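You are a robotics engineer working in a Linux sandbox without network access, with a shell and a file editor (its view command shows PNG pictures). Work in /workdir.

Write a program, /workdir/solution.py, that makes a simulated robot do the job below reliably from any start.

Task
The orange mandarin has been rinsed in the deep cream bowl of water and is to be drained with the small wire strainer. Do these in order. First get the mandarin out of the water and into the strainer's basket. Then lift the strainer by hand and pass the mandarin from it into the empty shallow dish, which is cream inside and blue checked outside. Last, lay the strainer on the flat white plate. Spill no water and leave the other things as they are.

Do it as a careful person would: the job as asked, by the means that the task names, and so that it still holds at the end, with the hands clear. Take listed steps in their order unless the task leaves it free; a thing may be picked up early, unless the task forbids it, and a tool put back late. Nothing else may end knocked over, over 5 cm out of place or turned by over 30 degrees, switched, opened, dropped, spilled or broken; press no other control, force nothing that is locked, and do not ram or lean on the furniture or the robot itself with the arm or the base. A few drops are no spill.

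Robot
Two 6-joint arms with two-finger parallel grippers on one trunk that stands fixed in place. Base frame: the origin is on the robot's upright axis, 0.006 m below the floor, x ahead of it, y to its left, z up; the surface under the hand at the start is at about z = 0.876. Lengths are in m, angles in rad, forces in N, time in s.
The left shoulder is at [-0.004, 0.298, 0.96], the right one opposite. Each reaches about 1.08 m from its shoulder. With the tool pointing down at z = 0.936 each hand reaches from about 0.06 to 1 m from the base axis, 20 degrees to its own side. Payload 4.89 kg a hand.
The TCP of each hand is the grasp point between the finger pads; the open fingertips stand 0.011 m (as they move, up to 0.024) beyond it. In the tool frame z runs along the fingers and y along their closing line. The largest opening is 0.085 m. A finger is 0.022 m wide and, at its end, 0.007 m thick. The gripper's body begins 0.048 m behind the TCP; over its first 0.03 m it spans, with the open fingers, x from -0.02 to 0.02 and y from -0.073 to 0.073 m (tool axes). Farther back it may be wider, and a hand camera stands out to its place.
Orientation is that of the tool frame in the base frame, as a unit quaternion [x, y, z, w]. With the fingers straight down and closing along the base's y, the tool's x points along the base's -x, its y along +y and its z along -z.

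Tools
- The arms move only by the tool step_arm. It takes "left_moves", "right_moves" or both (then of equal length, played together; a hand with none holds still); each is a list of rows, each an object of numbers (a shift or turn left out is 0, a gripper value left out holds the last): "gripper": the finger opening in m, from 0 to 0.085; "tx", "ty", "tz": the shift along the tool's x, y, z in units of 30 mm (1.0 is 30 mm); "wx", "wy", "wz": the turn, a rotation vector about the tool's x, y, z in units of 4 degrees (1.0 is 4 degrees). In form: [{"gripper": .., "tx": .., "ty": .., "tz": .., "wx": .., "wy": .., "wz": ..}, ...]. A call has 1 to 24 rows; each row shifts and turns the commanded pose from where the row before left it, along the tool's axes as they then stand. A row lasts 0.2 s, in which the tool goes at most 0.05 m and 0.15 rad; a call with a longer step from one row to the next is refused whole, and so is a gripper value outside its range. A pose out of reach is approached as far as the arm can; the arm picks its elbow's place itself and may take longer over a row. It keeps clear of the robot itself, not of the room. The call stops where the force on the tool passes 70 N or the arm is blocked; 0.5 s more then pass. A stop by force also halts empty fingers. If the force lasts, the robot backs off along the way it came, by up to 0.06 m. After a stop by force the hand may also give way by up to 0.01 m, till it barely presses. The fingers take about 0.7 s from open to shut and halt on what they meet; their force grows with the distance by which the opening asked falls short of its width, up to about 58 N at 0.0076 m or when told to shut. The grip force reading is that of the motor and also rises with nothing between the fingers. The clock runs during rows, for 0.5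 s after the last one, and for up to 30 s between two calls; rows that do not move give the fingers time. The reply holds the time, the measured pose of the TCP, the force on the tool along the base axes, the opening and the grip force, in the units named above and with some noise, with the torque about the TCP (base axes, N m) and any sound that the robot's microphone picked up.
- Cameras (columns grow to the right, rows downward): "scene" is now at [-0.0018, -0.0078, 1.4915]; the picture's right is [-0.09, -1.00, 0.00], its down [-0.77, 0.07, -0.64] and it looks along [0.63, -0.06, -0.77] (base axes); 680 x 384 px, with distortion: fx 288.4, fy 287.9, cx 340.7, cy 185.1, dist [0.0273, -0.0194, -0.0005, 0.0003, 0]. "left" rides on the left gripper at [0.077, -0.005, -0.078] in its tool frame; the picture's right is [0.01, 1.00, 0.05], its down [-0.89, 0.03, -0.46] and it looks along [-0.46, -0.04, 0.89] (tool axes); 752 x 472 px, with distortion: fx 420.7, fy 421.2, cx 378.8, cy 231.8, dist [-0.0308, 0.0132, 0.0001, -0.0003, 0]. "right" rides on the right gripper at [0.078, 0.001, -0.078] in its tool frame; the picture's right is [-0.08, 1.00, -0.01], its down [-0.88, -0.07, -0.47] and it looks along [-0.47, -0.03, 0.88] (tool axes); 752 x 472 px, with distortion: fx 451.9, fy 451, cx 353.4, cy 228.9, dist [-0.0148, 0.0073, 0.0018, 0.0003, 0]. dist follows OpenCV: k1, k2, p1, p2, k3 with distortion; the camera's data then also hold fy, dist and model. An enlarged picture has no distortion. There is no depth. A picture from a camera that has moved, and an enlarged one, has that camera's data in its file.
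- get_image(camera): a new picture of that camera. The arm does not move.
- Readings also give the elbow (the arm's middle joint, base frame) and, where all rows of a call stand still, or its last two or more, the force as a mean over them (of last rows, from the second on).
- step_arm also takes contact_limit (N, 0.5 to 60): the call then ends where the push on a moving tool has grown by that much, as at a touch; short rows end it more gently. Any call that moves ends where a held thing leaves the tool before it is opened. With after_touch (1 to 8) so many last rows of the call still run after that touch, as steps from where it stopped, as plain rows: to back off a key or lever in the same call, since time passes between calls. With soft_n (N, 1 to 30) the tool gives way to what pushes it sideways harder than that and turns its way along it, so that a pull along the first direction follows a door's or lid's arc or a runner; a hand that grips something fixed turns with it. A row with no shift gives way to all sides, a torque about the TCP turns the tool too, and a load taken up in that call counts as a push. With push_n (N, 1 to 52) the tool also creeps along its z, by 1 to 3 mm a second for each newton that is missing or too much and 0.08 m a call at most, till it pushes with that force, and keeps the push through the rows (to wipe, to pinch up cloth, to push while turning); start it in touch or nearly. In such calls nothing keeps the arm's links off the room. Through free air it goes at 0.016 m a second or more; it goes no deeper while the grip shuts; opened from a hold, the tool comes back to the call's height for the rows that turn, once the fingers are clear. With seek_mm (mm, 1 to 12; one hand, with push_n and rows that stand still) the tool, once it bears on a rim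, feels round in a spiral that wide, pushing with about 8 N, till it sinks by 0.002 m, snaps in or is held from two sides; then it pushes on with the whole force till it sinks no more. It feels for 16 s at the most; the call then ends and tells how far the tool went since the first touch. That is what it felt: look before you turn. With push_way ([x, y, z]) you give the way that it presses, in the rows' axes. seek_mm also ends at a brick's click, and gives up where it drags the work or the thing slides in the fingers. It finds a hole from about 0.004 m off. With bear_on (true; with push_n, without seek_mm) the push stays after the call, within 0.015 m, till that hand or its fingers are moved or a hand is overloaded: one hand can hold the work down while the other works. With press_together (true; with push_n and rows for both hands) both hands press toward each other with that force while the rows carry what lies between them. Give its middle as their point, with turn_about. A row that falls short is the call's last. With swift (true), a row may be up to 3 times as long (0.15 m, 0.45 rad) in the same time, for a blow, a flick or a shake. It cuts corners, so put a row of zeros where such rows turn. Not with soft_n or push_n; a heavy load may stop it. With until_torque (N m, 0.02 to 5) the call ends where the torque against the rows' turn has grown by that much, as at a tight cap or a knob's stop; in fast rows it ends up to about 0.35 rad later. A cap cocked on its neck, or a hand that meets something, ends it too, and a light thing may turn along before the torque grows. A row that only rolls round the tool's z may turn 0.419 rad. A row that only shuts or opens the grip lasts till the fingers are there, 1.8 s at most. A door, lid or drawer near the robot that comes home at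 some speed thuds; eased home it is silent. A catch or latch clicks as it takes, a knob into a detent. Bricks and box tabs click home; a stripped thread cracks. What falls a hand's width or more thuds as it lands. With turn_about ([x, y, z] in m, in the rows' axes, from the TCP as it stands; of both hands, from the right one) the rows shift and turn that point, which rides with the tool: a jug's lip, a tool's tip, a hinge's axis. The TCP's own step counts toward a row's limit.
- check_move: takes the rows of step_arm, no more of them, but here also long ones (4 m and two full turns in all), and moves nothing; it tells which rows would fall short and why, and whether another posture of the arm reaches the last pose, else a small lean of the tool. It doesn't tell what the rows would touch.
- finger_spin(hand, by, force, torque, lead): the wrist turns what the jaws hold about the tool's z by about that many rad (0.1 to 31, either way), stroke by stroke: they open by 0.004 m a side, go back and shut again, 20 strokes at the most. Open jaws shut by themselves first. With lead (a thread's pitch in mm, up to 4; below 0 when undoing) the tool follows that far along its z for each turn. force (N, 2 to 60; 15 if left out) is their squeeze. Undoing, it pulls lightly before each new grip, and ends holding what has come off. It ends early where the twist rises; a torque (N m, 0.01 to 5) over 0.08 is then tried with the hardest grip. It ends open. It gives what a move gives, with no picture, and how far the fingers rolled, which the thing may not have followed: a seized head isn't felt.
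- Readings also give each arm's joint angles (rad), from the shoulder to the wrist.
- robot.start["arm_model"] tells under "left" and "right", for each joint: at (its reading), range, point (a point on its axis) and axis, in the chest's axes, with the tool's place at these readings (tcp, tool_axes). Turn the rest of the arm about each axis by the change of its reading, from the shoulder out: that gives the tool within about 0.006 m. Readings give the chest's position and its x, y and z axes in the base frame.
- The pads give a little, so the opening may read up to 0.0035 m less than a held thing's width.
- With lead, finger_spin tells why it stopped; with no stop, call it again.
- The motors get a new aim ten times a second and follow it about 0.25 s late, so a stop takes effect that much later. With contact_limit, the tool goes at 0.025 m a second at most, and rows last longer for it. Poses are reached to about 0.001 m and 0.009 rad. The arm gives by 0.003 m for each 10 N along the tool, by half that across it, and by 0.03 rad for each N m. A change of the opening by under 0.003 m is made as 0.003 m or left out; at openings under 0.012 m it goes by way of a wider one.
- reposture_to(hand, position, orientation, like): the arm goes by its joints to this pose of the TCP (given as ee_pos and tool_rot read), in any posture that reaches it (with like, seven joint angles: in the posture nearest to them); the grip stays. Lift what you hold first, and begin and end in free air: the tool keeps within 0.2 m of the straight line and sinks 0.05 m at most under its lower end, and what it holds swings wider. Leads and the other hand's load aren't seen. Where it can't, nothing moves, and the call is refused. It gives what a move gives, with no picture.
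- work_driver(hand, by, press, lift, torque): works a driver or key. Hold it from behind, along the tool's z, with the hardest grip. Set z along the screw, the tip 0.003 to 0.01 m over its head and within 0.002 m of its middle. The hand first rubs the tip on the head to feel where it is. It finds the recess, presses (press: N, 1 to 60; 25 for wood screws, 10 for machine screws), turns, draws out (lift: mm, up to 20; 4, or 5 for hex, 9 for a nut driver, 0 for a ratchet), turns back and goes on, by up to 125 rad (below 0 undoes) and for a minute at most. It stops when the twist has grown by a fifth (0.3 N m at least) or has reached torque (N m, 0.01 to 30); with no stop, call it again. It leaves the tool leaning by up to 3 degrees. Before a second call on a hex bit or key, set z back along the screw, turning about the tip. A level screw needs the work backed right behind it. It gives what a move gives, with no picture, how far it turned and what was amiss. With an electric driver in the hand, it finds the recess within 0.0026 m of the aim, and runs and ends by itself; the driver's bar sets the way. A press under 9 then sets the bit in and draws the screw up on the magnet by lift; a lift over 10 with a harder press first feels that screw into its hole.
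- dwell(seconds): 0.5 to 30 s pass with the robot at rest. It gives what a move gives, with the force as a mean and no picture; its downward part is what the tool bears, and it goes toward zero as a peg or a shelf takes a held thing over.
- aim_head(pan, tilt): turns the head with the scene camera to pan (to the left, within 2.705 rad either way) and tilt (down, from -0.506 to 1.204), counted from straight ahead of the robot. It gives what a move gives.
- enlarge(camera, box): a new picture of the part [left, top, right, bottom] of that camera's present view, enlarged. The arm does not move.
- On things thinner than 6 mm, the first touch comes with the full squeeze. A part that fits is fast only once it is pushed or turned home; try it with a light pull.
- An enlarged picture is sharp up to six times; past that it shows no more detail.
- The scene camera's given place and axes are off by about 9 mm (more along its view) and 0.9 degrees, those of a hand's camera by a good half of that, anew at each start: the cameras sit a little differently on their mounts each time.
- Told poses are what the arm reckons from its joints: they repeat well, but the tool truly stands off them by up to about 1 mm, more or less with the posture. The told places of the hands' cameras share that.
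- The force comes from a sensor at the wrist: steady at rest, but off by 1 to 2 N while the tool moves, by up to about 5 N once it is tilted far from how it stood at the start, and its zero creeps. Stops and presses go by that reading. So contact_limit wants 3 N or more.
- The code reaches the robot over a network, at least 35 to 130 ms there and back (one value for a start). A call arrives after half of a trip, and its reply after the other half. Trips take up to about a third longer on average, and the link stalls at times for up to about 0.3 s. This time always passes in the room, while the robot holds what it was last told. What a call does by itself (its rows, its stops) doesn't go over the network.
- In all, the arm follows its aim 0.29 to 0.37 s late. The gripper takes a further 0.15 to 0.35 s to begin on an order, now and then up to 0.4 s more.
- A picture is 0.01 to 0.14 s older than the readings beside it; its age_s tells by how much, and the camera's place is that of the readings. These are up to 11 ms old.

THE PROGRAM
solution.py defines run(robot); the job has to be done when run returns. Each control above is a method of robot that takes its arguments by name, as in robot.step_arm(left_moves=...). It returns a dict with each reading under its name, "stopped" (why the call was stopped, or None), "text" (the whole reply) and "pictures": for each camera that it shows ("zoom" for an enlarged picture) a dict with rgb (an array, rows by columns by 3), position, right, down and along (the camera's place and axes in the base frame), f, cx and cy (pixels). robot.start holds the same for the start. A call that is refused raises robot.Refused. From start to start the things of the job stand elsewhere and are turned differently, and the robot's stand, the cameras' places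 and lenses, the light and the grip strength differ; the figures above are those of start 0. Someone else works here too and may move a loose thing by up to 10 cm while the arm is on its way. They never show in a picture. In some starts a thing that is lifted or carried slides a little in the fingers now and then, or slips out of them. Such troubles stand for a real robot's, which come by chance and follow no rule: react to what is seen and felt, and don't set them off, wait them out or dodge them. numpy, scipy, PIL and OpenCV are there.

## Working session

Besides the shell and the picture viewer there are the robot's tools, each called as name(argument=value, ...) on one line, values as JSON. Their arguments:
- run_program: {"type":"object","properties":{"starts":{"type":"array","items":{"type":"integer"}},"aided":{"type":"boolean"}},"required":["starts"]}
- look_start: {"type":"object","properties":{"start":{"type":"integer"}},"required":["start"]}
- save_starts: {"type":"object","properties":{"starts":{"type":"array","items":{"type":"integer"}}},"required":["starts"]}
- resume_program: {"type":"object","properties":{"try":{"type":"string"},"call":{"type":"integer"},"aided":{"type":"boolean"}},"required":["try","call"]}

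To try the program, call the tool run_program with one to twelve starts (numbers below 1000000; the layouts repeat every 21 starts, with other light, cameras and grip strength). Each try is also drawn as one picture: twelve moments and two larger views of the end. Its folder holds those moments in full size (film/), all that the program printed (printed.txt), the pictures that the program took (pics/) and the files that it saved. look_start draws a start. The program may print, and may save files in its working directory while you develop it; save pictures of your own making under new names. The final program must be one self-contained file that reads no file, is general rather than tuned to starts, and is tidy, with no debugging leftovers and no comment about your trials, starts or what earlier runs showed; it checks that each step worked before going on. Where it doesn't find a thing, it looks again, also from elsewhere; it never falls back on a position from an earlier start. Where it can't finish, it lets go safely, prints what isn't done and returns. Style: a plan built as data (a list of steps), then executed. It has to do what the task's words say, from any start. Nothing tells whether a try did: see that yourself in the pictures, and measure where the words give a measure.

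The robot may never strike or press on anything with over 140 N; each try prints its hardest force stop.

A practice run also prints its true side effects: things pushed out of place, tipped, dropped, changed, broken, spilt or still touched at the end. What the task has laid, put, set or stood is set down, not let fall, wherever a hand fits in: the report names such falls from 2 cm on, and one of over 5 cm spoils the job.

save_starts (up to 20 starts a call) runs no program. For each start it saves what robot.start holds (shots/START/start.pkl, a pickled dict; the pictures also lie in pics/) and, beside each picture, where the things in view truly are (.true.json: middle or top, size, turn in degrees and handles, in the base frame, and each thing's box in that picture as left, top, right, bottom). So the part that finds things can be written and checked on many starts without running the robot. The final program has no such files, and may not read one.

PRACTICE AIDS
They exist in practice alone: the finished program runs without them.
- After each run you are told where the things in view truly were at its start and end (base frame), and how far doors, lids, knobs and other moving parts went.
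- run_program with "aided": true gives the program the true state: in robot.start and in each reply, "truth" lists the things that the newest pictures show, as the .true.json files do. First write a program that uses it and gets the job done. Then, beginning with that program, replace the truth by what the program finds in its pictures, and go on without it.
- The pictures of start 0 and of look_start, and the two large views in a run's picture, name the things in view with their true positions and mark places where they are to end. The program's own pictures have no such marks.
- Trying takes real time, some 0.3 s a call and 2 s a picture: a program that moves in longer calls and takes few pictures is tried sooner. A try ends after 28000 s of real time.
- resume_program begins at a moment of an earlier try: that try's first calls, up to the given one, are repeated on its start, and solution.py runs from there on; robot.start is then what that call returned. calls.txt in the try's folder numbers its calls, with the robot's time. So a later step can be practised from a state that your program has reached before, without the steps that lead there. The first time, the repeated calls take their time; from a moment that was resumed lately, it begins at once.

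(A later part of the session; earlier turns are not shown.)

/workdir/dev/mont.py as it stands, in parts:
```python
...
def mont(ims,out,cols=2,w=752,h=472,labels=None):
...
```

```bash
cd /workdir/dev; cat p6_job.py
```

```text
# ---------------------------------------------------------------- the job

ROUGH_LEVEL = 0.87      # the counter's height is only roughly known until it has been touched
HEADROOM = 0.115        # hands and loads cross the counter at this height, above the mugs
GRIP_POINT = np.array([-0.072, 0, -0.001])
HANDLE_OPENING, FRUIT_OPENING = 0.04, 0.077
COMPASS = np.arange(0, 360, 15) * DEG

# hover is where the hand takes its last look, way the tool poses of the action itself.
Option = namedtuple("Option", "cost hand hover way")


def cheapest(options, what):
    best = min(options, key=lambda option: option.cost, default=None)
    if best is None or not np.isfinite(best.cost):
        raise Setback(f"{what} is out of reach")
    return best


def least_cost(options):
    return min((option.cost for option in options), default=np.inf)


def handle_grasp(lean, skew=0.0):
    """Tool pose in the strainer's frame: across the handle, leaning toward its end, the camera over the basket."""
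    depth = 0.011 + 0.006 * abs(np.sin(lean))
    return (shift(*GRIP_POINT) @ turn(HANDLE_SLOPE * Y) @ turn(skew * Z) @ turn(-lean * Y) @ turn(np.pi * X)
            @ shift(z=-depth))


class Job:
    def __init__(self, robot):
        self.link = Link(robot)
        self.hands = [Hand(self.link, side) for side in HANDS]
        self.hand = self.hands[0]
        self.level = ROUGH_LEVEL
        self.clutter = Clutter()
        self.things = {}
        self.mandarin_in = None
        self.fruit_radius = FRUIT_RADIUS

    # ---- moving

    def cross(self, hand, goal):
        hull = hand.hull()
        hang = -min((hull @ pose[2, :3]).min() for pose in (hand.tool, goal))
        near = apart(place(hand.tool), place(goal)) < 0.025 and np.linalg.norm(turn_between(hand.tool, goal)) < 0.3
        way = [goal] if near else hand.arm.route(hand.tool, goal, self.level + HEADROOM + hang)
        hand.move(way, CAREFUL if hand.load else BRISK)

    def park(self, hand):
        goal = shift(*PARKING[hand.side], ROUGH_LEVEL + 0.33) @ FINGERS_DOWN
        if np.linalg.norm(place(hand.tool) - place(goal)) > 0.02:
            self.cross(hand, goal)

    def go(self, hand, goal):
        """Take a hand to a pose, with the other one out of its way."""
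        for other in self.hands:
            if other is not hand:
                self.park(other)
        self.hand = hand
        self.cross(hand, goal)

    def rise(self, height, pace=CAREFUL):
        self.hand.move([shift(z=height) @ self.hand.tool], pace)

    def rate(self, hand, hover, way, hull, heights, extra=0.0):
        """An option with its cost: the arm's strain, and how hand and wrist crowd other things."""
        cost = hand.arm.strain([shift(z=0.07) @ hover, hover, *way]) + extra
        if np.isfinite(cost):
            for pose in way[::4] + way[-1:]:
                wrists = hand.arm.posture(pose)[2][:, None] + circle(0.045, 4)[:, 0] - 0.06 * Z
                points = np.concatenate([transform(pose, hull), wrists.reshape(-1, 3)])
                cost += self.clutter.risk(heights, points - self.level * Z) / (len(way[::4]) + 1)
        return Option(cost, hand, hover, way)

    # ---- looking

    def viewpoint(self, hands, point, distance):
        options = []
        for hand in hands:
            bearing = np.arctan2(*(point - hand.arm.base)[1::-1])
            for yaw, lean in itertools.product(COMPASS[::2], np.array([0, 15, 30]) * DEG):
                facing = turn(bearing * Z) @ turn(-lean * Y) @ turn(yaw * Z) @ FINGERS_DOWN
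                pose = shift(*point) @ facing @ shift(*-place(hand.mount) - distance * hand.gaze)
                effort = 0.2 * np.linalg.norm(turn_between(hand.tool, pose)) + apart(place(hand.tool), place(pose))
                beyond = 20 * max(0, pose[0, 3] - 0.7)
                options.append(Option(hand.arm.strain([pose]) + effort + beyond + lean, hand, pose, []))
        return cheapest(options, "the viewpoint")

    def note_mandarin(self, sighting):
        """Work out from a sighting what the mandarin lies in, and where."""
        rests = [(name, place(self.things[name]) + (FRUIT_HALF_HEIGHT + vessel.floor - vessel.height) * Z,
                  vessel.radius - 0.015) for name, vessel in VESSELS.items() if name in self.things]
        if "strainer" in self.things:
            rests.insert(0, ("strainer", transform(self.things["strainer"], FRUIT_SEAT), 0.016))
        self.mandarin_in, height = next(
            ((name, rest[2]) for name, rest, room in rests if apart(sighting.at_height(rest[2]), rest) < room),
            (None, self.level + FRUIT_HALF_HEIGHT))
        self.things["mandarin"] = shift(*sighting.at_height(height))
        self.fruit_radius = sighting.radius_at(sighting.at_height(height))

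    def spot(self, view, name, anywhere=False):
        """Look for a thing in a picture, near its last place or anywhere; tells whether it was found."""
        guess = None if anywhere else self.things.get(name)
        region = WORK_AREA if guess is None else around(place(guess), 0.14)
        if name == "mandarin":
            sighting = find_mandarin(view, self.level + 0.035)
            if sighting:
                self.note_mandarin(sighting)
            return sighting is not None
        sightings, clear = orange_sightings(view), view.clear.copy()
        for sighting in sightings:
            view.hide(sighting.hull)
        if name == "strainer":
            fit = find_strainer(view, region, self.level, guess)
        else:
            fit = find_vessel(view, name, region, self.level, guess)
        view.clear = clear
        if fit:
            self.things[name] = fit.pose
        return fit is not None

    def head_views(self, first_y=0.0):
        """Enlarged pictures of overlapping parts of the counter, beginning nearest to first_y."""
        whole = View(self.link.picture("scene"))
        self.clutter.add(whole, self.level)
        for middle in sorted((-0.3, 0.03, 0.36), key=lambda y: abs(y - first_y)):
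            corners = whole.project(list(itertools.product((0.3, 1.0), (middle - 0.3, middle + 0.3), [self.level])))
            box = [*np.maximum(corners.min(0), 0), *np.minimum(corners.max(0), np.array(whole.rgb.shape[1::-1]) - 1)]
            yield View(self.link.picture("scene", box))

    def search_views(self, name):
        """Pictures from ever other places: the head's, the head's past parked arms, then the hands' from above."""
        last_y = self.things[name][1, 3] if name in self.things else 0.0
        yield from self.head_views(last_y)
        if self.hand.load:
            for aside in (-0.12, 0.24):
                self.cross(self.hand, shift(-0.03, aside if self.hand.side == "right" else -aside, 0.06) @ self.hand.tool)
                yield self.hand_view()
                yield from self.head_views(last_y)
            return
        self.park(self.hand)
        yield from self.head_views(last_y)
        for x, y in sorted(itertools.product((0.48, 0.76), (-0.35, 0.0, 0.35)), key=lambda p: abs(p[1] - last_y)):
            option = self.viewpoint(self.hands, np.array([x, y, self.level]), 0.45)
            self.go(option.hand, option.hover)
            yield self.hand_view()

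    def search(self, name):
        if not any(self.spot(view, name, anywhere=True) for view in self.search_views(name)):
            self.things.pop(name, None)
            raise Setback(f"the {name} is nowhere to be seen")

    def hand_view(self):
        view = self.hand.view()
        if self.holding("strainer"):
            self.measure_strainer_grip(view)
            view.hide(view.project(transform(self.hand.tool @ self.hand.load.pose, BASKET_BODY)))
        elif self.holding("mandarin"):
            self.measure_fruit_grip(view)
        return view

    def inspect(self, name, hands=None):
        """Measure a thing from above with an empty hand; returns the picture."""
        for _ in range(4):
            if name not in self.things:
                self.search(name)
            target = transform(self.things[name], -0.045 * X if name == "strainer" else 0 * X)
            option = self.viewpoint(hands or self.hands, target, 0.36 if name == "plate" else 0.31)
            self.go(option.hand, option.hover)
            view, before = self.hand_view(), place(self.things[name])
            self.clutter.add(view, self.level)
            if not self.spot(view, name):
                self.search(name)
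            elif apart(before, place(self.things[name])) < 0.06:
                return view
        raise Setback(f"the {name} can't be made out from above")

    def still_there(self, name):
        """Whether a new picture from the hand confirms a thing's place; None if it doesn't show the thing."""
        view, before = self.hand_view(), self.things[name]
        if name == "mandarin" and self.mandarin_in:
            self.spot(view, self.mandarin_in)
        if not self.spot(view, name):
            return None
        now = self.things[name]
        return bool(apart(place(before), place(now)) < 0.007 and abs(wrap(heading(now) - heading(before))) < 8 * DEG)

    def close_in(self, name, options):
        """Hover at the best option for a thing, following the thing if it has moved; returns that option."""
        for _ in range(5):
            rated = options()
            best = cheapest(rated, f"the {name}")
            self.go(best.hand, best.hover)
            confirmed = self.still_there(name)
            if confirmed:
                return cheapest([options()[[option is best for option in rated].index(True)]], f"the {name}")
            if confirmed is None:
                self.rise(0.1)
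                if not self.spot(self.hand_view(), name):
                    self.search(name)
        raise Setback(f"the {name} isn't where it was seen")

    # ---- what the hand holds

    def holding(self, name):
        return self.hand.load is not None and self.hand.load.name == name

    def lost(self, name):
        self.things[name] = self.hand.tool @ self.hand.load.pose
        self.hand.load = None
        return Setback(f"the {name} is no longer in the hand")

    def measure_fruit_grip(self, view):
        hand = self.hand
        if hand.squeeze < 1.0 and not self.shows_orange(view, place(hand.tool @ hand.load.pose)):
            raise self.lost("mandarin")
        for sighting in orange_sightings(view):
            middle = transform(inverse(hand.tool), sighting.origin + sighting.ray * 0.97 * self.fruit_radius / sighting.sine)
            if np.linalg.norm(middle - place(hand.load.pose)) < 0.025:
                hand.load = hand.load._replace(pose=make_pose(middle * [1, 0, 1], hand.load.pose[:3, :3]))

    def measure_strainer_grip(self, view):
        """Between flat pads the handle can only slide and pitch; see how it sits now."""
        hand = self.hand
        if hand.opening < 0.004:
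            raise self.lost("strainer")
        guess = hand.tool @ hand.load.pose @ shift(*GRIP_POINT)
        spread = (0.008, 0.001, 0.004, 0.03, 0.12, 0.03, 0.005)
        fits = []
        for slide, pitch in itertools.product((0, 0.01, -0.01), (0, 0.2)):
            fits.append(fit_outline(view, STRAINER - GRIP_POINT, guess @ shift(slide) @ turn(pitch * Y), spread))
            if fits[0].support > 0.85:
                break
        fit = best_fit(fits)
        if fit:
            hand.load = hand.load._replace(pose=inverse(hand.tool) @ fit.pose @ shift(*-GRIP_POINT))

    @staticmethod
    def shows_orange(view, centre):
        """Whether the picture is orange where a mandarin at that place would be; None if it is out of view."""
        pixels = view.project(centre + np.concatenate([circle(r, 12)[:, 0] for r in (0.008, 0.016, 0.024)])
                              @ view.camera[:3, :3].T)
        shown = view.shows(pixels)
        return bool(view.sample(view.orange, pixels)[shown].mean() > 0.4) if shown.sum() > 1 else None

    # ---- ways of doing each thing

    def fruit_grasps(self, hand):
        centre, heights = place(self.things["mandarin"]), self.clutter.heights(self.things)
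        bearing = np.arctan2(*(centre - hand.arm.base)[1::-1])
        hull, options = np.concatenate(hand_parts(FRUIT_OPENING)), []
        if self.mandarin_in:
            off_middle = (centre - place(self.things[self.mandarin_in]))[:2]
            heights[self.clutter.distances(centre) < 0.085] = 0
        for yaw, lean in itertools.product(COMPASS, (0, 12 * DEG)):
            grasp = shift(*centre) @ turn(bearing * Z) @ turn(-lean * Y) @ turn(yaw * Z) @ FINGERS_DOWN @ shift(z=-0.008)
            to_wall = 100 * abs(grasp[:2, 1] @ off_middle) if self.mandarin_in else 0
            options.append(self.rate(hand, grasp @ shift(z=-0.085), [grasp], hull, heights, 8 * lean + to_wall))
        return options

    def seatings(self, hand, middle):
        """Ways to set the mandarin, held at middle in the tool's frame, into the basket."""
        strainer, heights = self.things["strainer"], self.clutter.heights(self.things)
        over_rim = max(FRUIT_SEAT[2], fingertip_reach(2 * FRUIT_RADIUS) - middle[2] + 0.003)
        upright = np.cross(Z, strainer[2, :3])
        hull, options = np.concatenate(hand_parts(FRUIT_OPENING)), []
        for yaw, share in itertools.product(COMPASS, (0, 1)):
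            seat = (strainer @ shift(z=over_rim) @ turn(share * upright) @ turn(yaw * Z) @ FINGERS_DOWN @ shift(*-middle))
            askew = (0.5 + 2 * share) * np.sin(yaw) ** 2 + share
            options.append(self.rate(hand, shift(z=0.05) @ seat @ shift(-0.02), [seat], hull, heights, askew))
        return options

    def handle_grasps(self, hand, leans, favourite):
        strainer, heights = self.things["strainer"], self.clutter.heights(self.things)
        unrolled = strainer @ turn(-np.arctan2(strainer[2, 1], strainer[2, 2]) * X)
        hull, options = np.concatenate(hand_parts(HANDLE_OPENING)), []
        for lean, skew in itertools.product(leans, (0, -8, 8, -16, 16)):
            grasp = unrolled @ handle_grasp(lean * DEG, skew * DEG)
            options.append(self.rate(hand, grasp @ shift(z=-0.06), [grasp], hull, heights,
                                     0.05 * abs(lean - favourite) + 0.25 * abs(skew)))
        return options

    def pourings(self, hand, grip):
        """Ways to tip the basket over its nose, skimming the dish's floor, with the strainer held at grip."""
        dish, heights = VESSELS["dish"], self.clutter.heights(self.things)
        centre = place(self.things["dish"]) - dish.height * Z
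        heights[self.clutter.distances(centre) < dish.radius + 0.008] = 0
        hull = np.concatenate(hand_parts(0.018) + [transform(grip, STRAINER_BODY)])
        way = []
        for tilt in np.arange(20, 81, 5) * DEG:
            tool = shift(-0.014) @ turn(tilt * Y) @ inverse(grip)
            points = transform(tool, hull)
            surface = np.interp(np.hypot(points[:, 0], points[:, 1]), (0.033, dish.radius), (dish.floor, dish.height))
            way.append(shift(z=(surface - points[:, 2]).max() + 0.004) @ tool)
        hover = shift(0.01, 0, HEADROOM + 0.037) @ inverse(grip)
        return [self.rate(hand, spin @ hover, [spin @ pose for pose in way], hull, heights)
                for spin in (shift(*centre) @ turn(yaw * Z) for yaw in COMPASS)]

    def layings(self, hand, grip):
        """Ways to lay the strainer across the plate: the basket in its hollow, the handle on its rim."""
        plate, heights = VESSELS["plate"], self.clutter.heights(self.things)
        centre = place(self.things["plate"]) + (plate.floor - plate.height) * Z
        heights[self.clutter.distances(centre) < plate.radius + 0.015] = 0
        hull = np.concatenate(hand_parts(HANDLE_OPENING) + [transform(grip, STRAINER_BODY)])
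        rests = [shift(*centre) @ turn(yaw * Z) @ shift(0.04, 0, 0.038) @ turn(-9.5 * DEG * Y) @ inverse(grip)
                 for yaw in COMPASS]
        return [self.rate(hand, shift(z=0.11) @ rest, [rest], hull, heights) for rest in rests]

    def nearest_turn(self, options):
        """Favour the options that the loaded hand reaches with little turning."""
        roll = self.hand.arm.posture(self.hand.tool)[1]
        return [o._replace(cost=o.cost + 0.15 * abs(self.hand.arm.posture(o.hover)[1] - roll)) for o in options]

    # ---- handling the strainer

    def grip_handle(self, options):
        self.hand.set_opening(HANDLE_OPENING)
        option = self.close_in("strainer", options)
        hand, grasp = option.hand, option.way[0]
        hand.move([grasp @ shift(z=-0.04), grasp], SLOW, contact_limit=5)
        if not self.still_there("strainer"):
            raise Setback("the handle isn't between the fingers")
        hand.play([{"gripper": float(opening)} for opening in np.arange(HANDLE_OPENING - 0.004, 0.013, -0.004)])
        hand.set_opening(0)
        if not 0.008 < hand.opening < 0.026:
            raise Setback("the fingers missed the handle")
        held = inverse(hand.tool) @ self.things.pop("strainer") @ shift(*GRIP_POINT)
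        pitch = np.arctan2(held[2, 0], held[0, 0])
        squared = shift(held[0, 3], 0, held[2, 3]) @ turn(np.pi * X) @ turn(pitch * Y) @ shift(*-GRIP_POINT)
        hand.load = Load("strainer", squared, STRAINER_BODY)
        self.rise(0.025, SLOW)

    def put_strainer(self, rest):
        hand = self.hand
        hand.move([shift(z=0.035) @ rest], CAREFUL)
        if not hand.follow([shift(z=0.008) @ rest], SLOW, contact_limit=4):
            hand.lower_to_touch(shift(z=-0.006) @ rest)
        self.things["strainer"], hand.load = hand.tool @ hand.load.pose, None
        self.let_go(HANDLE_OPENING)

    def let_go(self, opening):
        hand = self.hand
        hand.play([{"gripper": float(value)} for value in np.arange(hand.opening + 0.003, opening, 0.004)])
        hand.set_opening(opening)
        hand.move([hand.tool @ shift(z=-0.03)], SLOW)
        self.rise(0.05)

    def put_strainer_on_counter(self, taker):
        """Set the strainer down on a bare stretch where the taker can grasp it."""
        hand, grip = self.hand, self.hand.load.pose
        self.clutter.add(View(self.link.picture("scene")), self.level)
        heights = self.clutter.heights(self.things)
        room = ndimage.distance_transform_edt(heights == 0) * Clutter.STEP
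        heights = ndimage.maximum_filter(heights, 13)
        hull = np.concatenate(hand_parts(HANDLE_OPENING) + [transform(grip, STRAINER_BODY)])
        spots = sorted(self.clutter.cells[::8, ::8][room[::8, ::8] > 0.07], key=lambda p: apart(p, (0.5, -0.05)))
        options = []
        for spot, yaw in itertools.product(spots[:20], COMPASS[::2]):
            lying = shift(*spot[:2], self.level) @ turn(yaw * Z) @ shift(0.045) @ STRAINER_LYING
            rest, regrasp = lying @ inverse(grip), lying @ handle_grasp(10 * DEG)
            onward = taker.arm.strain([shift(z=0.13) @ regrasp, regrasp])
            options.append(self.rate(hand, shift(z=0.11) @ rest, [rest], hull, heights, 2 * onward))
        option = cheapest(self.nearest_turn(options), "a bare stretch of the counter")
        self.go(hand, option.hover)
        self.hand_view()
        self.put_strainer(option.way[0] @ grip @ inverse(hand.load.pose))

    # ---- the steps

    def get_ready(self):
        self.link.call("aim_head", pan=0.0, tilt=0.82)
        for hand in self.hands:
            hand.set_opening(0.085)
            self.park(hand)
            for _ in range(3):
                if hand.calibrate():
                    break
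                hand.move([shift(0.02, -0.15 * hand.tool[1, 3], -0.03) @ hand.tool], BRISK)
            else:
                raise Setback(f"the {hand.side} camera doesn't show the fingers clearly")

    def survey(self):
        missing = ["strainer", "dish", "bowl", "plate", "mandarin"]
        for view in self.head_views(-0.3):
            missing = [name for name in missing if not self.spot(view, name, anywhere=True)]
        for name in missing:
            self.search(name)

    def touch_counter(self):
        heights = self.clutter.heights({name: self.things[name] for name in VESSELS})
        room = ndimage.distance_transform_edt(np.pad(heights == 0, 1))[1:-1, 1:-1] * Clutter.STEP
        merit = np.minimum(room, 0.13) - 0.1 * self.clutter.distances(place(self.things["bowl"]))
        spot = self.clutter.cells[np.unravel_index(merit.argmax(), merit.shape)]
        pose = shift(*spot[:2], ROUGH_LEVEL + fingertip_reach(0.018)) @ FINGERS_DOWN
        hand = min(self.hands, key=lambda h: apart(h.arm.base, spot))
        hand.set_opening(0.018)
        self.go(hand, shift(z=0.06) @ pose)
        hand.move([shift(z=0.025) @ pose], SLOW, contact_limit=4)
        if not hand.lower_to_touch(shift(z=-0.03) @ pose):
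            raise Setback("the counter wasn't felt")
        level = hand.tool[2, 3] - fingertip_reach(hand.opening)
        self.things = {name: shift(z=level - self.level) @ pose for name, pose in self.things.items()}
        self.level = level
        self.rise(0.06)

    def mandarin_in_basket(self):
        view = self.inspect("strainer")
        return self.spot(view, "mandarin") and self.mandarin_in == "strainer"

    def take_mandarin(self):
        def whole_cost(hand):
            return least_cost(self.fruit_grasps(hand)) + least_cost(self.seatings(hand, 0.008 * Z))

        hand = min(self.hands, key=whole_cost)
        hand.set_opening(FRUIT_OPENING)
        view = self.inspect("mandarin", [hand])
        for name in ("bowl", "dish", "mandarin"):
            self.spot(view, name)
        grasp = self.close_in("mandarin", lambda: self.fruit_grasps(hand)).way[0]
        hand.move([grasp @ shift(z=-0.06), grasp], SLOW, contact_limit=5)
        for opening in np.arange(2 * FRUIT_RADIUS + 0.0055, 0.038, -0.003):
            hand.set_opening(opening)
            if hand.squeeze > 4:
                break
        else:
            raise Setback("the fingers missed the mandarin")
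        hand.load = Load("mandarin", inverse(hand.tool) @ self.things.pop("mandarin"), FRUIT_BODY)
        self.rise(0.06, SLOW)

    def mandarin_in_hand(self):
        self.hand_view()
        return self.holding("mandarin")

    def seat_mandarin(self):
        hand = self.hand
        seat = self.close_in("strainer", lambda: self.nearest_turn(self.seatings(hand, place(hand.load.pose)))).way[0]
        hand.move([shift(z=0.035) @ seat, shift(z=0.016) @ seat], SLOW, contact_limit=4)
        if self.still_there("strainer") is False:
            raise Setback("the basket isn't under the mandarin")
        hand.lower_to_touch(seat)
        self.things["mandarin"], hand.load = shift(*place(hand.tool @ hand.load.pose)), None
        self.let_go(FRUIT_OPENING)

    def lift_strainer(self):
        def grasps(hand):
            return self.handle_grasps(hand, (25, 30, 35, 40), 35)

        def whole_cost(hand):
            best = min(grasps(hand), key=lambda option: option.cost)
            grip = inverse(best.way[0]) @ self.things["strainer"]
            return best.cost + least_cost(self.pourings(hand, grip)) + min(least_cost(self.layings(hand, grip)), 5)

        hand = min(self.hands, key=whole_cost)
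        if hand is not self.hand:
            self.inspect("strainer", [hand])
        self.grip_handle(lambda: grasps(hand))

    def mandarin_in_lifted_basket(self):
        view = self.hand.view()
        self.measure_strainer_grip(view)
        seat = transform(self.hand.tool @ self.hand.load.pose, FRUIT_SEAT)
        seen = self.shows_orange(view, seat)
        return self.shows_orange(View(self.link.picture("scene")), seat) if seen is None else seen

    def tip_mandarin(self):
        hand = self.hand
        way = self.close_in("dish", lambda: self.nearest_turn(self.pourings(hand, hand.load.pose))).way
        if not self.mandarin_in_lifted_basket():
            raise Setback("the mandarin has left the basket on the way")
        hover = hand.tool
        hand.move([shift(z=0.03) @ way[0]], Pace(0.012, 0.06))
        hand.move(way, Pace(0.005, 0.025), contact_limit=8)
        hand.move([shift(z=0.05) @ way[-1]], Pace(0.012, 0.06))
        hand.move([hover], CAREFUL)

    def mandarin_in_dish(self):
        return self.spot(self.hand_view(), "mandarin") and self.mandarin_in == "dish" or any(
            self.spot(view, "mandarin") and self.mandarin_in == "dish" for view in self.head_views(self.things["dish"][1, 3]))

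    def strainer_can_reach_plate(self):
        return self.holding("strainer") and least_cost(self.layings(self.hand, self.hand.load.pose)) < (
            np.inf if self.hand is self.plate_hand() else 3)

    def plate_hand(self):
        return min(self.hands, key=lambda hand: apart(hand.arm.base, place(self.things["plate"])))

    def change_hands(self):
        taker = self.plate_hand()
        if self.holding("strainer"):
            self.put_strainer_on_counter(taker)
        self.inspect("strainer", [taker])
        self.grip_handle(lambda: self.handle_grasps(taker, (-10, 0, 10, 20, 30), 20))

    def lay_strainer(self):
        hand = self.hand
        self.put_strainer(self.close_in("plate", lambda: self.nearest_turn(self.layings(hand, hand.load.pose))).way[0])

    def strainer_on_plate(self):
        view = self.inspect("plate")
        return self.spot(view, "strainer") and apart(
            transform(self.things["strainer"], -0.04 * X), place(self.things["plate"])) < 0.04

    def withdraw(self):
        for hand in self.hands:
            self.park(hand)

    def free_hands(self):
        pass


# ---------------------------------------------------------------- the plan

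# act does a step and check tells whether it worked; after a setback the plan goes on at the step named by retry.
Step = namedtuple("Step", "name act check retry skip_if", defaults=(None, None, None))

PLAN = [
    Step("get ready", Job.get_ready),
    Step("find the things", Job.survey),
    Step("feel the counter", Job.touch_counter),
    Step("take the mandarin", Job.take_mandarin, Job.mandarin_in_hand, skip_if=Job.mandarin_in_basket),
    Step("set it in the basket", Job.seat_mandarin, Job.mandarin_in_basket),
    Step("lift the strainer", Job.lift_strainer, Job.mandarin_in_lifted_basket),
    Step("tip", Job.tip_mandarin, Job.mandarin_in_dish),
    Step("change hands", Job.change_hands, Job.strainer_can_reach_plate, skip_if=Job.strainer_can_reach_plate),
    Step("lay", Job.lay_strainer, Job.strainer_on_plate),
    Step("withdraw", Job.withdraw),
]


def run(robot):
    job = Job(robot)
    for step in PLAN:
        print("step:", step.name)
        try:
            if step.skip_if and step.skip_if(job):
                continue
            step.act(job)
            if step.check and not step.check(job):
                raise Setback("check failed")
        except Setback as setback:
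            print("SETBACK", step.name, setback)
            return
    print("done")
```

```bash
cd /workdir/dev; cat dbg.py; ls ../runs; cut -c1-260 ../runs/008_start0/log.txt
```

```text
# ======== development logging
import builtins as _b, pickle as _pk, time as _tm, traceback as _tb
_log = open("log.txt", "w"); _T = {}; _pics = []; _short = []
_KEYS = {"mandarin": "mandarin", "tea strainer": "strainer", "checked dish": "dish", "side plate": "plate", "cereal bowl": "bowl"}
def print(*a):
    _b.print(*a, file=_log, flush=True)
    s = " ".join(map(str, a))
    if not s.startswith((" ", "step")): _short.append(s[:130])
def _f(v, k=1e3): return "[" + " ".join("%.1f" % (x * k) for x in v) + "]"
_call = Link.call
def _c(self, control, **kw):
    r = _call(self, control, **kw); self.n = getattr(self, "n", 0) + 1
    for t in r.get("truth") or []:
        n = _KEYS.get(t["name"])
        if n:
            o = _T.get(n)
            if o is None or np.abs(np.subtract(o["centre"], t["centre"])).max() > 0.0015 or abs(o["tilt"] - t["tilt"]) > 1:
                print("      truth", n, t["centre"], "yaw", t["yaw"], "tilt", t["tilt"])
            _T[n] = t
    if control == "step_arm":
        h = "left" if "left_moves" in kw else "right"
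        print("    #%d t%.0f %s rows %d" % (self.n, r["t"], h, len(kw[h + "_moves"])), r[h + "_ee_pos"], "w", r[h + "_grip_width"], r[h + "_grasp_force"], "F", r[h + "_force"], "q6", r[h + "_joint angles"][-1], (r["stopped"] or "")[:90], *[l for l in r["text"].split("\n") if "sound" in l or "heard" in l or "thud" in l])
    for p in (r.get("pictures") or {}).values():
        _pics.append(dict(p, n=self.n, cam=kw.get("camera"), read={k: v for k, v in self.readings.items() if k not in ("pictures", "truth", "arm_model")}, T=dict(_T)))
        print("    #%d pic %d %s" % (self.n, len(_pics) - 1, kw.get("camera")))
    return r
Link.call = _c
_bf = best_fit; _last = [None]
def best_fit(fits):
    _last[0] = [(round(f.support, 2), round(float(f.scale), 2)) for f in fits]; return _bf(fits)
_spot = Job.spot
def _s(self, view, name, *a, **k):
    _last[0] = None; ok = _spot(self, view, name, *a, **k); e = ""
    if ok:
        P = self.things[name]; c = transform(P, [-0.0475, 0, -0.0035]) if name == "strainer" else place(P)
        e = _f(c) + (" err " + _f(c - _T[name]["centre"]) if name in _T else "")
        if name == "strainer": e += " ypr " + _f(Rotation.from_matrix(P[:3, :3]).as_euler("ZYX"), 1 / DEG)
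        if name == "mandarin": e += " in %s r %.1f" % (self.mandarin_in, self.fruit_radius * 1e3)
    print("  spot", name, ok, e, _last[0]); return ok
Job.spot = _s
def _wrapgrip(fn):
    def w(self, view):
        _last[0] = None; r = fn(self, view); L = self.hand.load; P = self.hand.tool @ L.pose
        c = transform(P, [-0.0475, 0, -0.0035]) if L.name == "strainer" else place(P)
        print("  grip", L.name, _f(place(L.pose)), _f(Rotation.from_matrix((turn(np.pi * X) @ L.pose)[:3, :3]).as_euler("YZX"), 1 / DEG) if L.name == "strainer" else "", "err " + _f(c - _T[L.name]["centre"]) if L.name in _T else "", _last[0]); return r
    return w
Job.measure_fruit_grip = _wrapgrip(Job.measure_fruit_grip); Job.measure_strainer_grip = _wrapgrip(Job.measure_strainer_grip)
_ch = cheapest
def cheapest(options, what):
    o = _ch(options, what); print("  choose", what, o.hand.side, "%.2f" % o.cost, "of", sum(np.isfinite(x.cost) for x in options)); return o
_run = run
def run(robot):
    t0 = _tm.process_time()
    try: _run(robot)
    except Exception: print("CRASH", _tb.format_exc()); _b.print(_tb.format_exc()[-600:])
    finally:
        for p in _pics: p["rgb"] = cv2.imencode(".png", np.ascontiguousarray(p["rgb"]))[1]
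        _pk.dump(_pics, open("pics.pkl", "wb")); _b.print(" | ".join(_short)[-700:], "| cpu %.0f pics %d" % (_tm.process_time() - t0, len(_pics)))
003_start0
004_start0
005_start0
006_start21
006_start22
006_start23
006_start24
006_start25
006_start26
007_start27
007_start30
007_start32
007_start35
007_start36
007_start40
008_start0
008_start11
      truth mandarin [0.522, 0.158, 0.907] yaw -112.0 tilt 0
      truth strainer [0.492, -0.244, 0.9] yaw 100.0 tilt 0
      truth dish [0.45, 0.006, 0.891] yaw 119.0 tilt 0
      truth plate [0.885, 0.234, 0.886] yaw -120.0 tilt 0
      truth bowl [0.522, 0.158, 0.91] yaw -112.0 tilt 0
    #1 pic 0 left
    #2 pic 1 right
step: get ready
    #4 t2 left rows 1 [0.3736, 0.1046, 1.2345] w 0.0852 0.0 F [0.2, 0.1, 0.1] q6 0.482 
    #5 t6 left rows 12 [0.3798, 0.4798, 1.1996] w 0.0852 0.1 F [0.6, -0.9, 0.1] q6 -0.611 
    #6 pic 2 left
    #7 t7 right rows 1 [0.561, -0.3271, 1.1506] w 0.0852 0.1 F [0.2, 0.2, 0.0] q6 -0.084 
    #8 t10 right rows 12 [0.36, -0.62, 1.2002] w 0.0852 0.1 F [0.2, 0.2, 0.0] q6 -0.969 
    #9 pic 3 right
step: find the things
    #10 pic 4 scene
    #11 pic 5 scene
  spot strainer True [486.2 -231.5 892.9] err [-5.8 12.5 -7.1] ypr [100.6 -14.6 -1.5] [(0.83, 1.0), (0.62, 1.0), (0.51, 1.0)]
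  spot dish True [440.4 21.5 900.0] err [-9.6 15.5 9.0] [(0.9, 1.02)]
  spot bowl True [873.1 -205.7 936.0] err [351.1 -363.7 26.0] [(0.81, 0.98)]
  spot plate False  [(0.39, 0.99)]
  spot mandarin False  None
    #12 pic 6 scene
  spot plate True [878.5 256.0 890.0] err [-6.5 22.0 4.0] [(1.0, 1.01), (0.45, 0.99)]
  spot mandarin True [521.7 179.9 893.0] err [-0.3 21.9 -14.0] in None r 29.1 None
    #13 pic 7 scene
step: feel the counter
    #14 t17 right rows 1 [0.36, -0.6198, 1.2002] w 0.018 0.1 F [0.5, -0.1, 0.2] q6 -0.969 
    #15 t21 right rows 17 [0.6649, -0.276, 0.9547] w 0.018 0.1 F [-0.3, -0.2, 0.0] q6 0.016 
    #16 t23 right rows 8 [0.665, -0.2754, 0.9181] w 0.018 0.0 F [-0.4, -0.2, 0.1] q6 0.017 
    #17 t27 right rows 24 [0.6648, -0.2752, 0.9] w 0.018 0.0 F [0.2, -0.1, 0.3] q6 0.017 stopped in row 18 (right hand): the force on the tool changed by as much as was asked; the
    #18 t29 right rows 6 [0.6644, -0.2753, 0.96] w 0.018 0.0 F [0.0, -0.1, -0.3] q6 0.017 
step: take the mandarin
  choose the viewpoint right 0.22 of 61
    #19 t32 right rows 10 [0.4675, -0.2295, 1.1119] w 0.018 0.1 F [0.1, 0.2, -0.3] q6 0.236 
    #20 pic 8 right
  spot strainer True [491.1 -243.3 899.7] err [-0.9 0.7 -0.3] ypr [99.3 -13.4 -0.4] [(0.49, 0.99), (0.97, 1.0), (0.27, 1.0), (0.28, 1.0)]
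  spot mandarin False  None
    #21 t34 right rows 1 [0.4679, -0.2293, 1.112] w 0.0772 0.0 F [0.1, 0.4, -0.3] q6 0.236 
  choose the viewpoint right 0.59 of 33
    #22 t38 right rows 13 [0.5032, 0.1816, 1.1076] w 0.0772 0.1 F [0.2, -0.5, -0.4] q6 0.883 
    #23 pic 9 right
  spot mandarin True [525.1 157.7 899.0] err [3.1 -0.3 -8.0] in None r 31.0 None
  spot bowl False  []
  spot dish True [448.0 7.1 906.0] err [-2.0 1.1 15.0] [(0.22, 1.0), (1.0, 1.01), (0.39, 1.0)]
  spot mandarin True [525.1 157.7 899.0] err [3.1 -0.3 -8.0] in None r 31.0 None
  choose the mandarin right 21.23 of 44
    #24 t41 right rows 9 [0.5257, 0.1569, 0.9918] w 0.0772 0.1 F [0.0, -0.1, 0.5] q6 0.087 
    #25 pic 10 right
  spot mandarin True [525.5 161.7 899.0] err [3.5 3.7 -8.0] in None r 31.7 None
  choose the mandarin right 21.23 of 1
    #26 t45 right rows 18 [0.5261, 0.1625, 0.9104] w 0.0772 0.3 F [-0.3, 0.2, 4.1] q6 0.077 
    #27 t47 right rows 1 [0.5264, 0.1619, 0.9089] w 0.0672 0.1 F [-0.1, 0.2, 2.9] q6 0.075 
      truth mandarin [0.525, 0.159, 0.907] yaw -113.0 tilt 0
    #28 t48 right rows 1 [0.5264, 0.1621, 0.9084] w 0.0632 0.4 F [-0.1, -0.2, 2.0] q6 0.077 
      truth mandarin [0.524, 0.159, 0.909] yaw -113.0 tilt 2
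    #29 t49 right rows 1 [0.5264, 0.1621, 0.9082] w 0.0604 0.4 F [-0.1, 0.2, -0.1] q6 0.077 
    #30 t51 right rows 1 [0.5264, 0.1621, 0.9082] w 0.0588 6.2 F [-0.1, 0.1, 0.2] q6 0.077 
      truth mandarin [0.524, 0.159, 0.969] yaw -113.0 tilt 2
    #31 t54 right rows 12 [0.5262, 0.1618, 0.9681] w 0.0588 6.2 F [0.0, -0.1, -1.7] q6 0.077 
    #32 pic 11 right
  grip mandarin [2.0 -0.0 2.9]  err [0.6 1.6 -3.8] None
step: set it in the basket
  choose the strainer right 0.23 of 44
      truth mandarin [0.491, -0.22, 1.021] yaw 146.0 tilt 14
    #33 t60 right rows 24 [0.4932, -0.2222, 1.0198] w 0.0588 6.0 F [-0.3, 0.7, -1.3] q6 1.166 
      truth mandarin [0.491, -0.221, 0.981] yaw 146.0 tilt 14
    #34 t61 right rows 3 [0.4933, -0.2232, 0.9799] w 0.0588 6.4 F [-0.4, 0.6, -1.1] q6 1.164 
    #35 pic 12 right
  grip mandarin [1.7 -0.0 4.5]  err [1.5 0.3 -5.2] None
  spot strainer True [494.5 -243.6 898.4] err [2.5 0.4 -1.6] ypr [101.5 -15.3 0.6] [(0.9, 1.0)]
  choose the strainer right 0.07 of 1
      truth mandarin [0.485, -0.204, 0.952] yaw 148.0 tilt 17
    #36 t63 right rows 8 [0.4874, -0.2058, 0.9509] w 0.0588 6.5 F [-0.2, 0.3, -0.7] q6 1.14 
    #37 pic 13 right
  grip mandarin [1.9 -0.0 3.6]  err [1.4 0.7 -4.1] None
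  spot strainer True [494.3 -242.9 897.6] err [2.3 1.1 -2.4] ypr [101.5 -16.2 -1.5] [(0.88, 1.0)]
      truth mandarin [0.486, -0.205, 0.936] yaw 148.0 tilt 17
    #38 t67 right rows 14 [0.4879, -0.2075, 0.9349] w 0.0588 6.0 F [-0.2, 0.1, -1.0] q6 1.136 
      truth mandarin [0.485, -0.195, 0.926] yaw 145.0 tilt 4
      truth strainer [0.49, -0.242, 0.91] yaw 98.0 tilt 14
    #39 t69 right rows 4 [0.4878, -0.2075, 0.935] w 0.0736 0.0 F [-0.3, 0.0, -0.1] q6 1.136 
    #40 t70 right rows 1 [0.4878, -0.2075, 0.935] w 0.0776 0.1 F [-0.3, 0.0, -0.1] q6 1.136 
    #41 t72 right rows 7 [0.4901, -0.2155, 0.9641] w 0.0776 0.1 F [-0.3, 0.1, -0.6] q6 1.117 
    #42 t74 right rows 5 [0.4897, -0.2155, 1.0141] w 0.0776 0.0 F [-0.3, 0.0, -0.3] q6 1.117 
  choose the viewpoint right 0.10 of 61
    #43 t76 right rows 5 [0.4853, -0.2253, 1.1106] w 0.0776 0.1 F [-0.4, 0.1, -0.3] q6 1.316 
    #44 pic 14 right
  spot strainer True [490.2 -242.4 900.5] err [0.2 -0.4 -9.5] ypr [99.2 -13.6 0.9] [(0.81, 1.01)]
  spot mandarin True [485.4 -194.6 925.8] err [0.4 0.4 -0.2] in strainer r 30.7 None
step: lift the strainer
    #45 t78 right rows 1 [0.4857, -0.2252, 1.1105] w 0.0396 0.2 F [-0.1, 0.0, -0.3] q6 1.316 
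  choose the strainer right 0.14 of 20
    #46 t80 right rows 9 [0.5015, -0.3089, 0.9587] w 0.0396 0.0 F [-0.3, 0.0, 0.2] q6 0.981 
    #47 pic 15 right
  spot strainer True [490.4 -244.2 907.9] err [0.4 -2.2 -2.1] ypr [97.7 -7.2 0.1] [(0.86, 1.02)]
  choose the strainer right 0.11 of 1
    #48 t84 right rows 12 [0.4945, -0.2757, 0.9205] w 0.0396 0.2 F [-0.2, -0.1, -0.2] q6 1.161 
    #49 pic 16 right
  spot strainer True [490.0 -244.5 910.1] err [0.0 -2.5 0.1] ypr [97.7 -5.5 1.3] [(0.96, 1.01)]
    #50 t86 right rows 6 [0.4944, -0.2757, 0.9205] w 0.018 15.9 F [-0.4, 0.0, -0.4] q6 1.161 
    #51 t88 right rows 1 [0.4944, -0.2757, 0.9205] w 0.018 49.5 F [-0.4, 0.0, -0.3] q6 1.161 
      truth mandarin [0.485, -0.195, 0.95] yaw 145.0 tilt 5
      truth strainer [0.49, -0.242, 0.935] yaw 98.0 tilt 14
    #52 t90 right rows 6 [0.4942, -0.2757, 0.9457] w 0.018 49.4 F [-0.3, 0.5, -1.6] q6 1.162 
    #53 pic 17 right
  grip strainer [68.2 -0.0 38.1] [22.3 -0.0 0.4] err [0.0 -2.8 0.9] [(0.94, 1.0)]
step: tip
  choose the dish right 1.01 of 20
      truth mandarin [0.445, 0.02, 1.034] yaw 152.0 tilt 6
      truth strainer [0.456, -0.026, 1.023] yaw 105.0 tilt 19
    #54 t94 right rows 17 [0.465, -0.0583, 1.0376] w 0.018 49.1 F [-0.5, 0.0, -1.4] q6 1.607 
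    #55 pic 18 right
  grip strainer [68.3 -0.1 38.1] [22.3 -0.1 0.6] err [0.9 -3.3 1.8] [(0.91, 1.0)]
  spot dish False  [(0.25, 1.01)]
      truth mandarin [0.445, 0.02, 1.135] yaw 152.0 tilt 6
      truth strainer [0.456, -0.027, 1.124] yaw 105.0 tilt 19
    #56 t97 right rows 7 [0.4647, -0.0587, 1.1381] w 0.018 49.2 F [-0.3, 0.2, -1.7] q6 1.607 
    #57 pic 19 right
  grip strainer [68.1 -0.5 38.1] [22.3 0.0 0.2] err [0.4 -2.9 1.2] [(0.85, 1.0), (0.85, 1.0), (0.79, 1.0), (0.79, 1.0), (0.85, 1.0), (0.85, 1.0)]
  spot dish False  [(0.23, 1.02)]
    #58 pic 20 scene
    #59 pic 21 scene
  spot dish True [435.6 21.0 906.0] err [-14.4 15.0 15.0] [(0.95, 1.01)]
  choose the dish right 2.15 of 20
      truth mandarin [0.372, -0.016, 1.069] yaw -92.0 tilt 9
      truth strainer [0.409, 0.013, 1.059] yaw -140.0 tilt 20
    #60 t104 right rows 24 [0.4345, 0.0349, 1.0733] w 0.018 49.4 F [1.3, -1.1, 0.1] q6 -0.044 
      truth mandarin [0.437, 0.008, 1.033] yaw -28.0 tilt 9
      truth strainer [0.426, 0.055, 1.023] yaw -75.0 tilt 20
    #61 t108 right rows 14 [0.4178, 0.0866, 1.0374] w 0.018 49.4 F [0.9, -0.1, -0.2] q6 -0.93 
    #62 pic 22 right
  grip strainer [68.6 0.4 35.2] [18.4 -0.5 -1.0] err [-0.8 2.9 1.0] [(0.85, 1.0)]
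  spot dish True [450.2 6.3 906.0] err [0.2 0.3 15.0] [(0.91, 1.0), (0.32, 0.98)]
  choose the dish right 2.07 of 19
      truth mandarin [0.37, 0.01, 1.033] yaw -142.0 tilt 11
      truth strainer [0.418, 0.0, 1.025] yaw 171.0 tilt 22
    #63 t114 right rows 24 [0.4496, -0.0053, 1.0406] w 0.018 49.3 F [0.7, -0.3, -0.3] q6 0.632 
      truth mandarin [0.448, 0.021, 1.031] yaw 154.0 tilt 12
      truth strainer [0.46, -0.027, 1.024] yaw 106.0 tilt 24
    #64 t118 right rows 14 [0.469, -0.0571, 1.0405] w 0.018 49.4 F [-0.3, 0.5, -1.5] q6 1.627 
    #65 pic 23 right
  grip strainer [68.2 -0.6 37.7] [22.0 0.1 -0.6] err [0.3 -3.5 1.7] [(0.88, 1.0)]
  spot dish True [450.0 6.7 906.0] err [-0.0 0.7 15.0] [(0.92, 1.0)]
  choose the dish right 0.92 of 1
    #66 pic 24 right
  grip strainer [68.4 -0.7 37.8] [22.4 0.1 -0.3] err [0.2 -3.3 2.0] [(0.89, 1.0)]
      truth mandarin [0.454, -0.002, 0.956] yaw 154.0 tilt 26
      truth strainer [0.465, -0.049, 0.962] yaw 105.0 tilt 40
    #67 t120 right rows 8 [0.4717, -0.0743, 0.9872] w 0.018 49.1 F [0.0, 0.2, -0.9] q6 1.744 
      truth mandarin [0.454, -0.001, 0.932] yaw 154.0 tilt 26
      truth strainer [0.465, -0.048, 0.938] yaw 105.0 tilt 39
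      truth dish [0.45, 0.008, 0.891] yaw 119.0 tilt 0
    #68 t122 right rows 24 [0.4725, -0.0735, 0.9632] w 0.018 49.7 F [0.2, 0.2, -1.0] q6 1.738 stopped in row 7 (right hand): the force on the tool changed by as much as was asked; the 
SETBACK tip stopped in row 7 (right hand): the force on the tool changed by as much as was asked; the commanded pose now lies on the row's line, as far along as the tool got
```

```bash
cd /workdir/dev; cat mont.py; cat > pv.py <<'E'
import sys,pickle,cv2,numpy as np
from mont import mont
def load(run):
    P=pickle.load(open(f'/workdir/runs/{run}/pics.pkl','rb'))
    for p in P: p['rgb']=cv2.imdecode(p['rgb'],1)
    return P
if __name__=='__main__':
    P=load(sys.argv[1]); ids=[int(a) for a in sys.argv[2:]]
    mont([P[i]['rgb'] for i in ids],'/tmp/m.png',2 if len(ids)<=4 else 3,752 if len(ids)<=4 else 560,472 if len(ids)<=4 else 352,[str(i) for i in ids])
E
python3 pv.py 008_start0 12 13 14 15 16 17 18 19 22; cut -c1-200 ../runs/008_start11/log.txt | tail -32; ls ../runs/008_start0; cat ../shots/0/pics/*scene*.true.json | head -c 2500
```

```text
import sys, numpy as np, cv2
def mont(ims,out,cols=2,w=752,h=472,labels=None):
    T=[]
    for k,im in enumerate(ims):
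        if isinstance(im,str):
            lab=im.split('/')[-1]; im=cv2.imread(im)
        else: im=np.ascontiguousarray(im[...,::-1]); lab=''
        if labels: lab=labels[k]
        s=min(w/im.shape[1],h/im.shape[0]); im=cv2.resize(im,None,fx=s,fy=s,interpolation=cv2.INTER_AREA if s<1 else cv2.INTER_CUBIC)
        t=np.zeros((h,w,3),np.uint8); t[:min(h,im.shape[0]),:min(w,im.shape[1])]=im[:h,:w]
        cv2.putText(t,lab,(4,16),0,0.5,(0,255,255),1); T.append(t)
    while len(T)%cols: T.append(T[0]*0)
    cv2.imwrite(out,np.vstack([np.hstack(T[i:i+cols]) for i in range(0,len(T),cols)]))
if __name__=='__main__':
    cols=int(sys.argv[2]); w=int(sys.argv[3])
    mont(sys.argv[4:],sys.argv[1],cols,w,int(w*472/752))
    #14 pic 8 scene
    #15 pic 9 scene
  spot bowl True [863.6 -210.3 936.0] err [280.6 -392.3 39.0] [(0.33, 0.99), (0.65, 0.97), (0.51, 0.99)]
step: feel the counter
    #16 t19 right rows 1 [0.3598, -0.6196, 1.1998] w 0.0185 0.0 F [1.2, -0.7, -0.4] q6 -0.969 
    #17 t23 right rows 16 [0.6945, -0.3203, 0.9542] w 0.0185 0.0 F [-0.7, -0.8, 0.5] q6 -0.054 
    #18 t25 right rows 8 [0.6952, -0.3198, 0.9192] w 0.0185 0.1 F [0.2, -0.3, 0.2] q6 -0.054 
    #19 t30 right rows 24 [0.6953, -0.3197, 0.8902] w 0.0185 0.1 F [0.1, -0.8, 0.1] q6 -0.052 
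    #20 t32 right rows 23 [0.6953, -0.3199, 0.8874] w 0.0185 0.1 F [-0.4, -0.1, 0.5] q6 -0.052 stopped in row 5 (right hand): the force on the tool changed by as much as was asked; the 
    #21 t34 right rows 6 [0.695, -0.3198, 0.9473] w 0.0185 0.1 F [-0.1, -0.3, -0.3] q6 -0.052 
step: take the mandarin
  choose the viewpoint right 0.26 of 68
    #22 t37 right rows 11 [0.4847, -0.1817, 1.0983] w 0.0185 0.1 F [0.2, -1.1, -0.5] q6 0.257 
    #23 pic 10 right
  spot strainer True [512.6 -177.2 886.6] err [0.6 0.8 -0.4] ypr [-77.5 -14.6 -2.1] [(0.43, 1.0), (0.93, 1.01), (0.22, 1.0), (0.21, 1.0)]
  spot mandarin False  None
    #24 t39 left rows 1 [0.38, 0.4798, 1.2002] w 0.0773 0.2 F [-0.4, -0.6, -0.1] q6 -0.609 
  choose the viewpoint left 0.40 of 34
    #25 t43 right rows 14 [0.3602, -0.6195, 1.201] w 0.0185 0.0 F [-0.6, 0.0, 0.2] q6 -0.969 
    #26 t46 left rows 13 [0.5825, 0.1558, 1.1038] w 0.0773 0.1 F [-0.5, 0.7, 0.3] q6 0.304 
    #27 pic 11 left
  spot mandarin True [586.6 182.6 886.4] err [3.6 0.6 -7.6] in None r 31.5 None
  spot bowl False  [(0.17, 1.0)]
  spot dish True [506.6 23.2 893.4] err [0.6 -0.8 15.4] [(1.0, 1.0)]
  spot mandarin True [586.6 182.6 886.4] err [3.6 0.6 -7.6] in None r 31.5 None
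  choose the mandarin left 12.02 of 45
    #28 t49 left rows 7 [0.5863, 0.183, 0.9794] w 0.0773 0.1 F [-0.2, 0.0, 0.3] q6 0.812 
    #29 pic 12 left
  spot mandarin True [587.1 184.4 886.4] err [4.1 2.4 -7.6] in None r 32.1 None
  choose the mandarin left 12.40 of 1
    #30 t53 left rows 18 [0.5874, 0.1841, 0.8981] w 0.0773 0.3 F [-0.4, 0.2, 1.2] q6 0.817 stopped in row 18 (left hand): the force on the tool changed by as much as was asked; the 
SETBACK take the mandarin stopped in row 18 (left hand): the force on the tool changed by as much as was asked; the commanded pose now lies on the row's line, as far along as the tool got
calls.txt
film
film.png
log.txt
pics
pics.pkl
printed.txt
solution.py
{"time_s": 0.0, "things": [{"name": "mandarin", "centre": [0.522, 0.158, 0.907], "size": [0.062, 0.062, 0.046], "yaw": -112.0, "tilt": 0, "foot_top_z": [0.884, 0.93], "box": [241, 170, 266, 191]}, {"name": "tea strainer", "centre": [0.492, -0.244, 0.9], "size": [0.184, 0.065, 0.047], "yaw": 100.0, "tilt": 0, "foot_top_z": [0.876, 0.923], "handles": [[0.498, -0.284, 0.89]], "box": [373, 171, 436, 196]}, {"name": "checked dish", "centre": [0.45, 0.006, 0.891], "size": [0.132, 0.129, 0.031], "yaw": 119.0, "tilt": 0, "foot_top_z": [0.876, 0.907], "box": [286, 179, 339, 223]}, {"name": "side plate", "centre": [0.885, 0.234, 0.886], "size": [0.19, 0.187, 0.02], "yaw": -120.0, "tilt": 0, "foot_top_z": [0.876, 0.896], "box": [212, 90, 260, 123]}, {"name": "sponge", "centre": [0.639, -0.53, 0.892], "corners": [[0.691, -0.514, 0.905], [0.605, -0.489, 0.879], [0.588, -0.546, 0.893], [0.674, -0.572, 0.905]], "top_z": 0.908, "box": [471, 124, 500, 154]}, {"name": "enamel mug", "centre": [0.68, -0.111, 0.916], "size": [0.118, 0.086, 0.08], "yaw": -171.0, "tilt": 0, "foot_top_z": [0.876, 0.956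], "handles": [[0.623, -0.12, 0.927]], "box": [332, 111, 362, 149]}, {"name": "milk pan", "centre": [0.773, -0.453, 0.924], "size": [0.28, 0.141, 0.096], "yaw": 85.0, "tilt": 0, "foot_top_z": [0.876, 0.972], "handles": [[0.777, -0.37, 0.95]], "box": [408, 88, 496, 131]}, {"name": "cereal bowl", "centre": [0.522, 0.158, 0.91], "size": [0.15, 0.148, 0.068], "yaw": -112.0, "tilt": 0, "foot_top_z": [0.876, 0.944], "box": [220, 151, 280, 201]}, {"name": "linen drawer", "centre": [0.518, -0.287, 0.746], "handles": [[0.322, -0.265, 0.776]], "moves": "slides", "axis": [-0.99, 0.11, 0.0], "now": 0.0, "shut_open": [0.0, 0.36], "box": [292, 236, 561, 265]}, {"name": "main switch", "centre": [0.914, -0.406, 0.945], "handles": [[0.904, -0.405, 0.949]], "moves": "turns", "axis": [0.11, 0.99, 0.0], "pivot": [0.925, -0.407, 0.94], "now": 48.0, "shut_open": [0.0, 48.0]}, {"name": "water pump switch", "centre": [0.909, -0.451, 0.945], "handles": [[0.899, -0.45, 0.949]], "moves": "turns", "axis": [0.11, 0.99, 0.0], "pivot": [0.92, -0.452, 0.94], "now": 48.0, "shut_open": [0.0, 48.0]}, {"name": "enamel mug", "centre": [0.669, 0.007, 0.916], "size": [0.118, 0.086, 0.08], "yaw": 168.0, "tilt": 0, "foot_top_z": [0.876, 0.956], "handles": [[0.614, 0.018, 0.927]], "box": [294, 115, 324, 153]}, {"name": "fridge switch", "centre": [0.904, -0.496, 0.945], "handles": [[0.894, -0.495, 0.949]], "moves": "turns", 
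```

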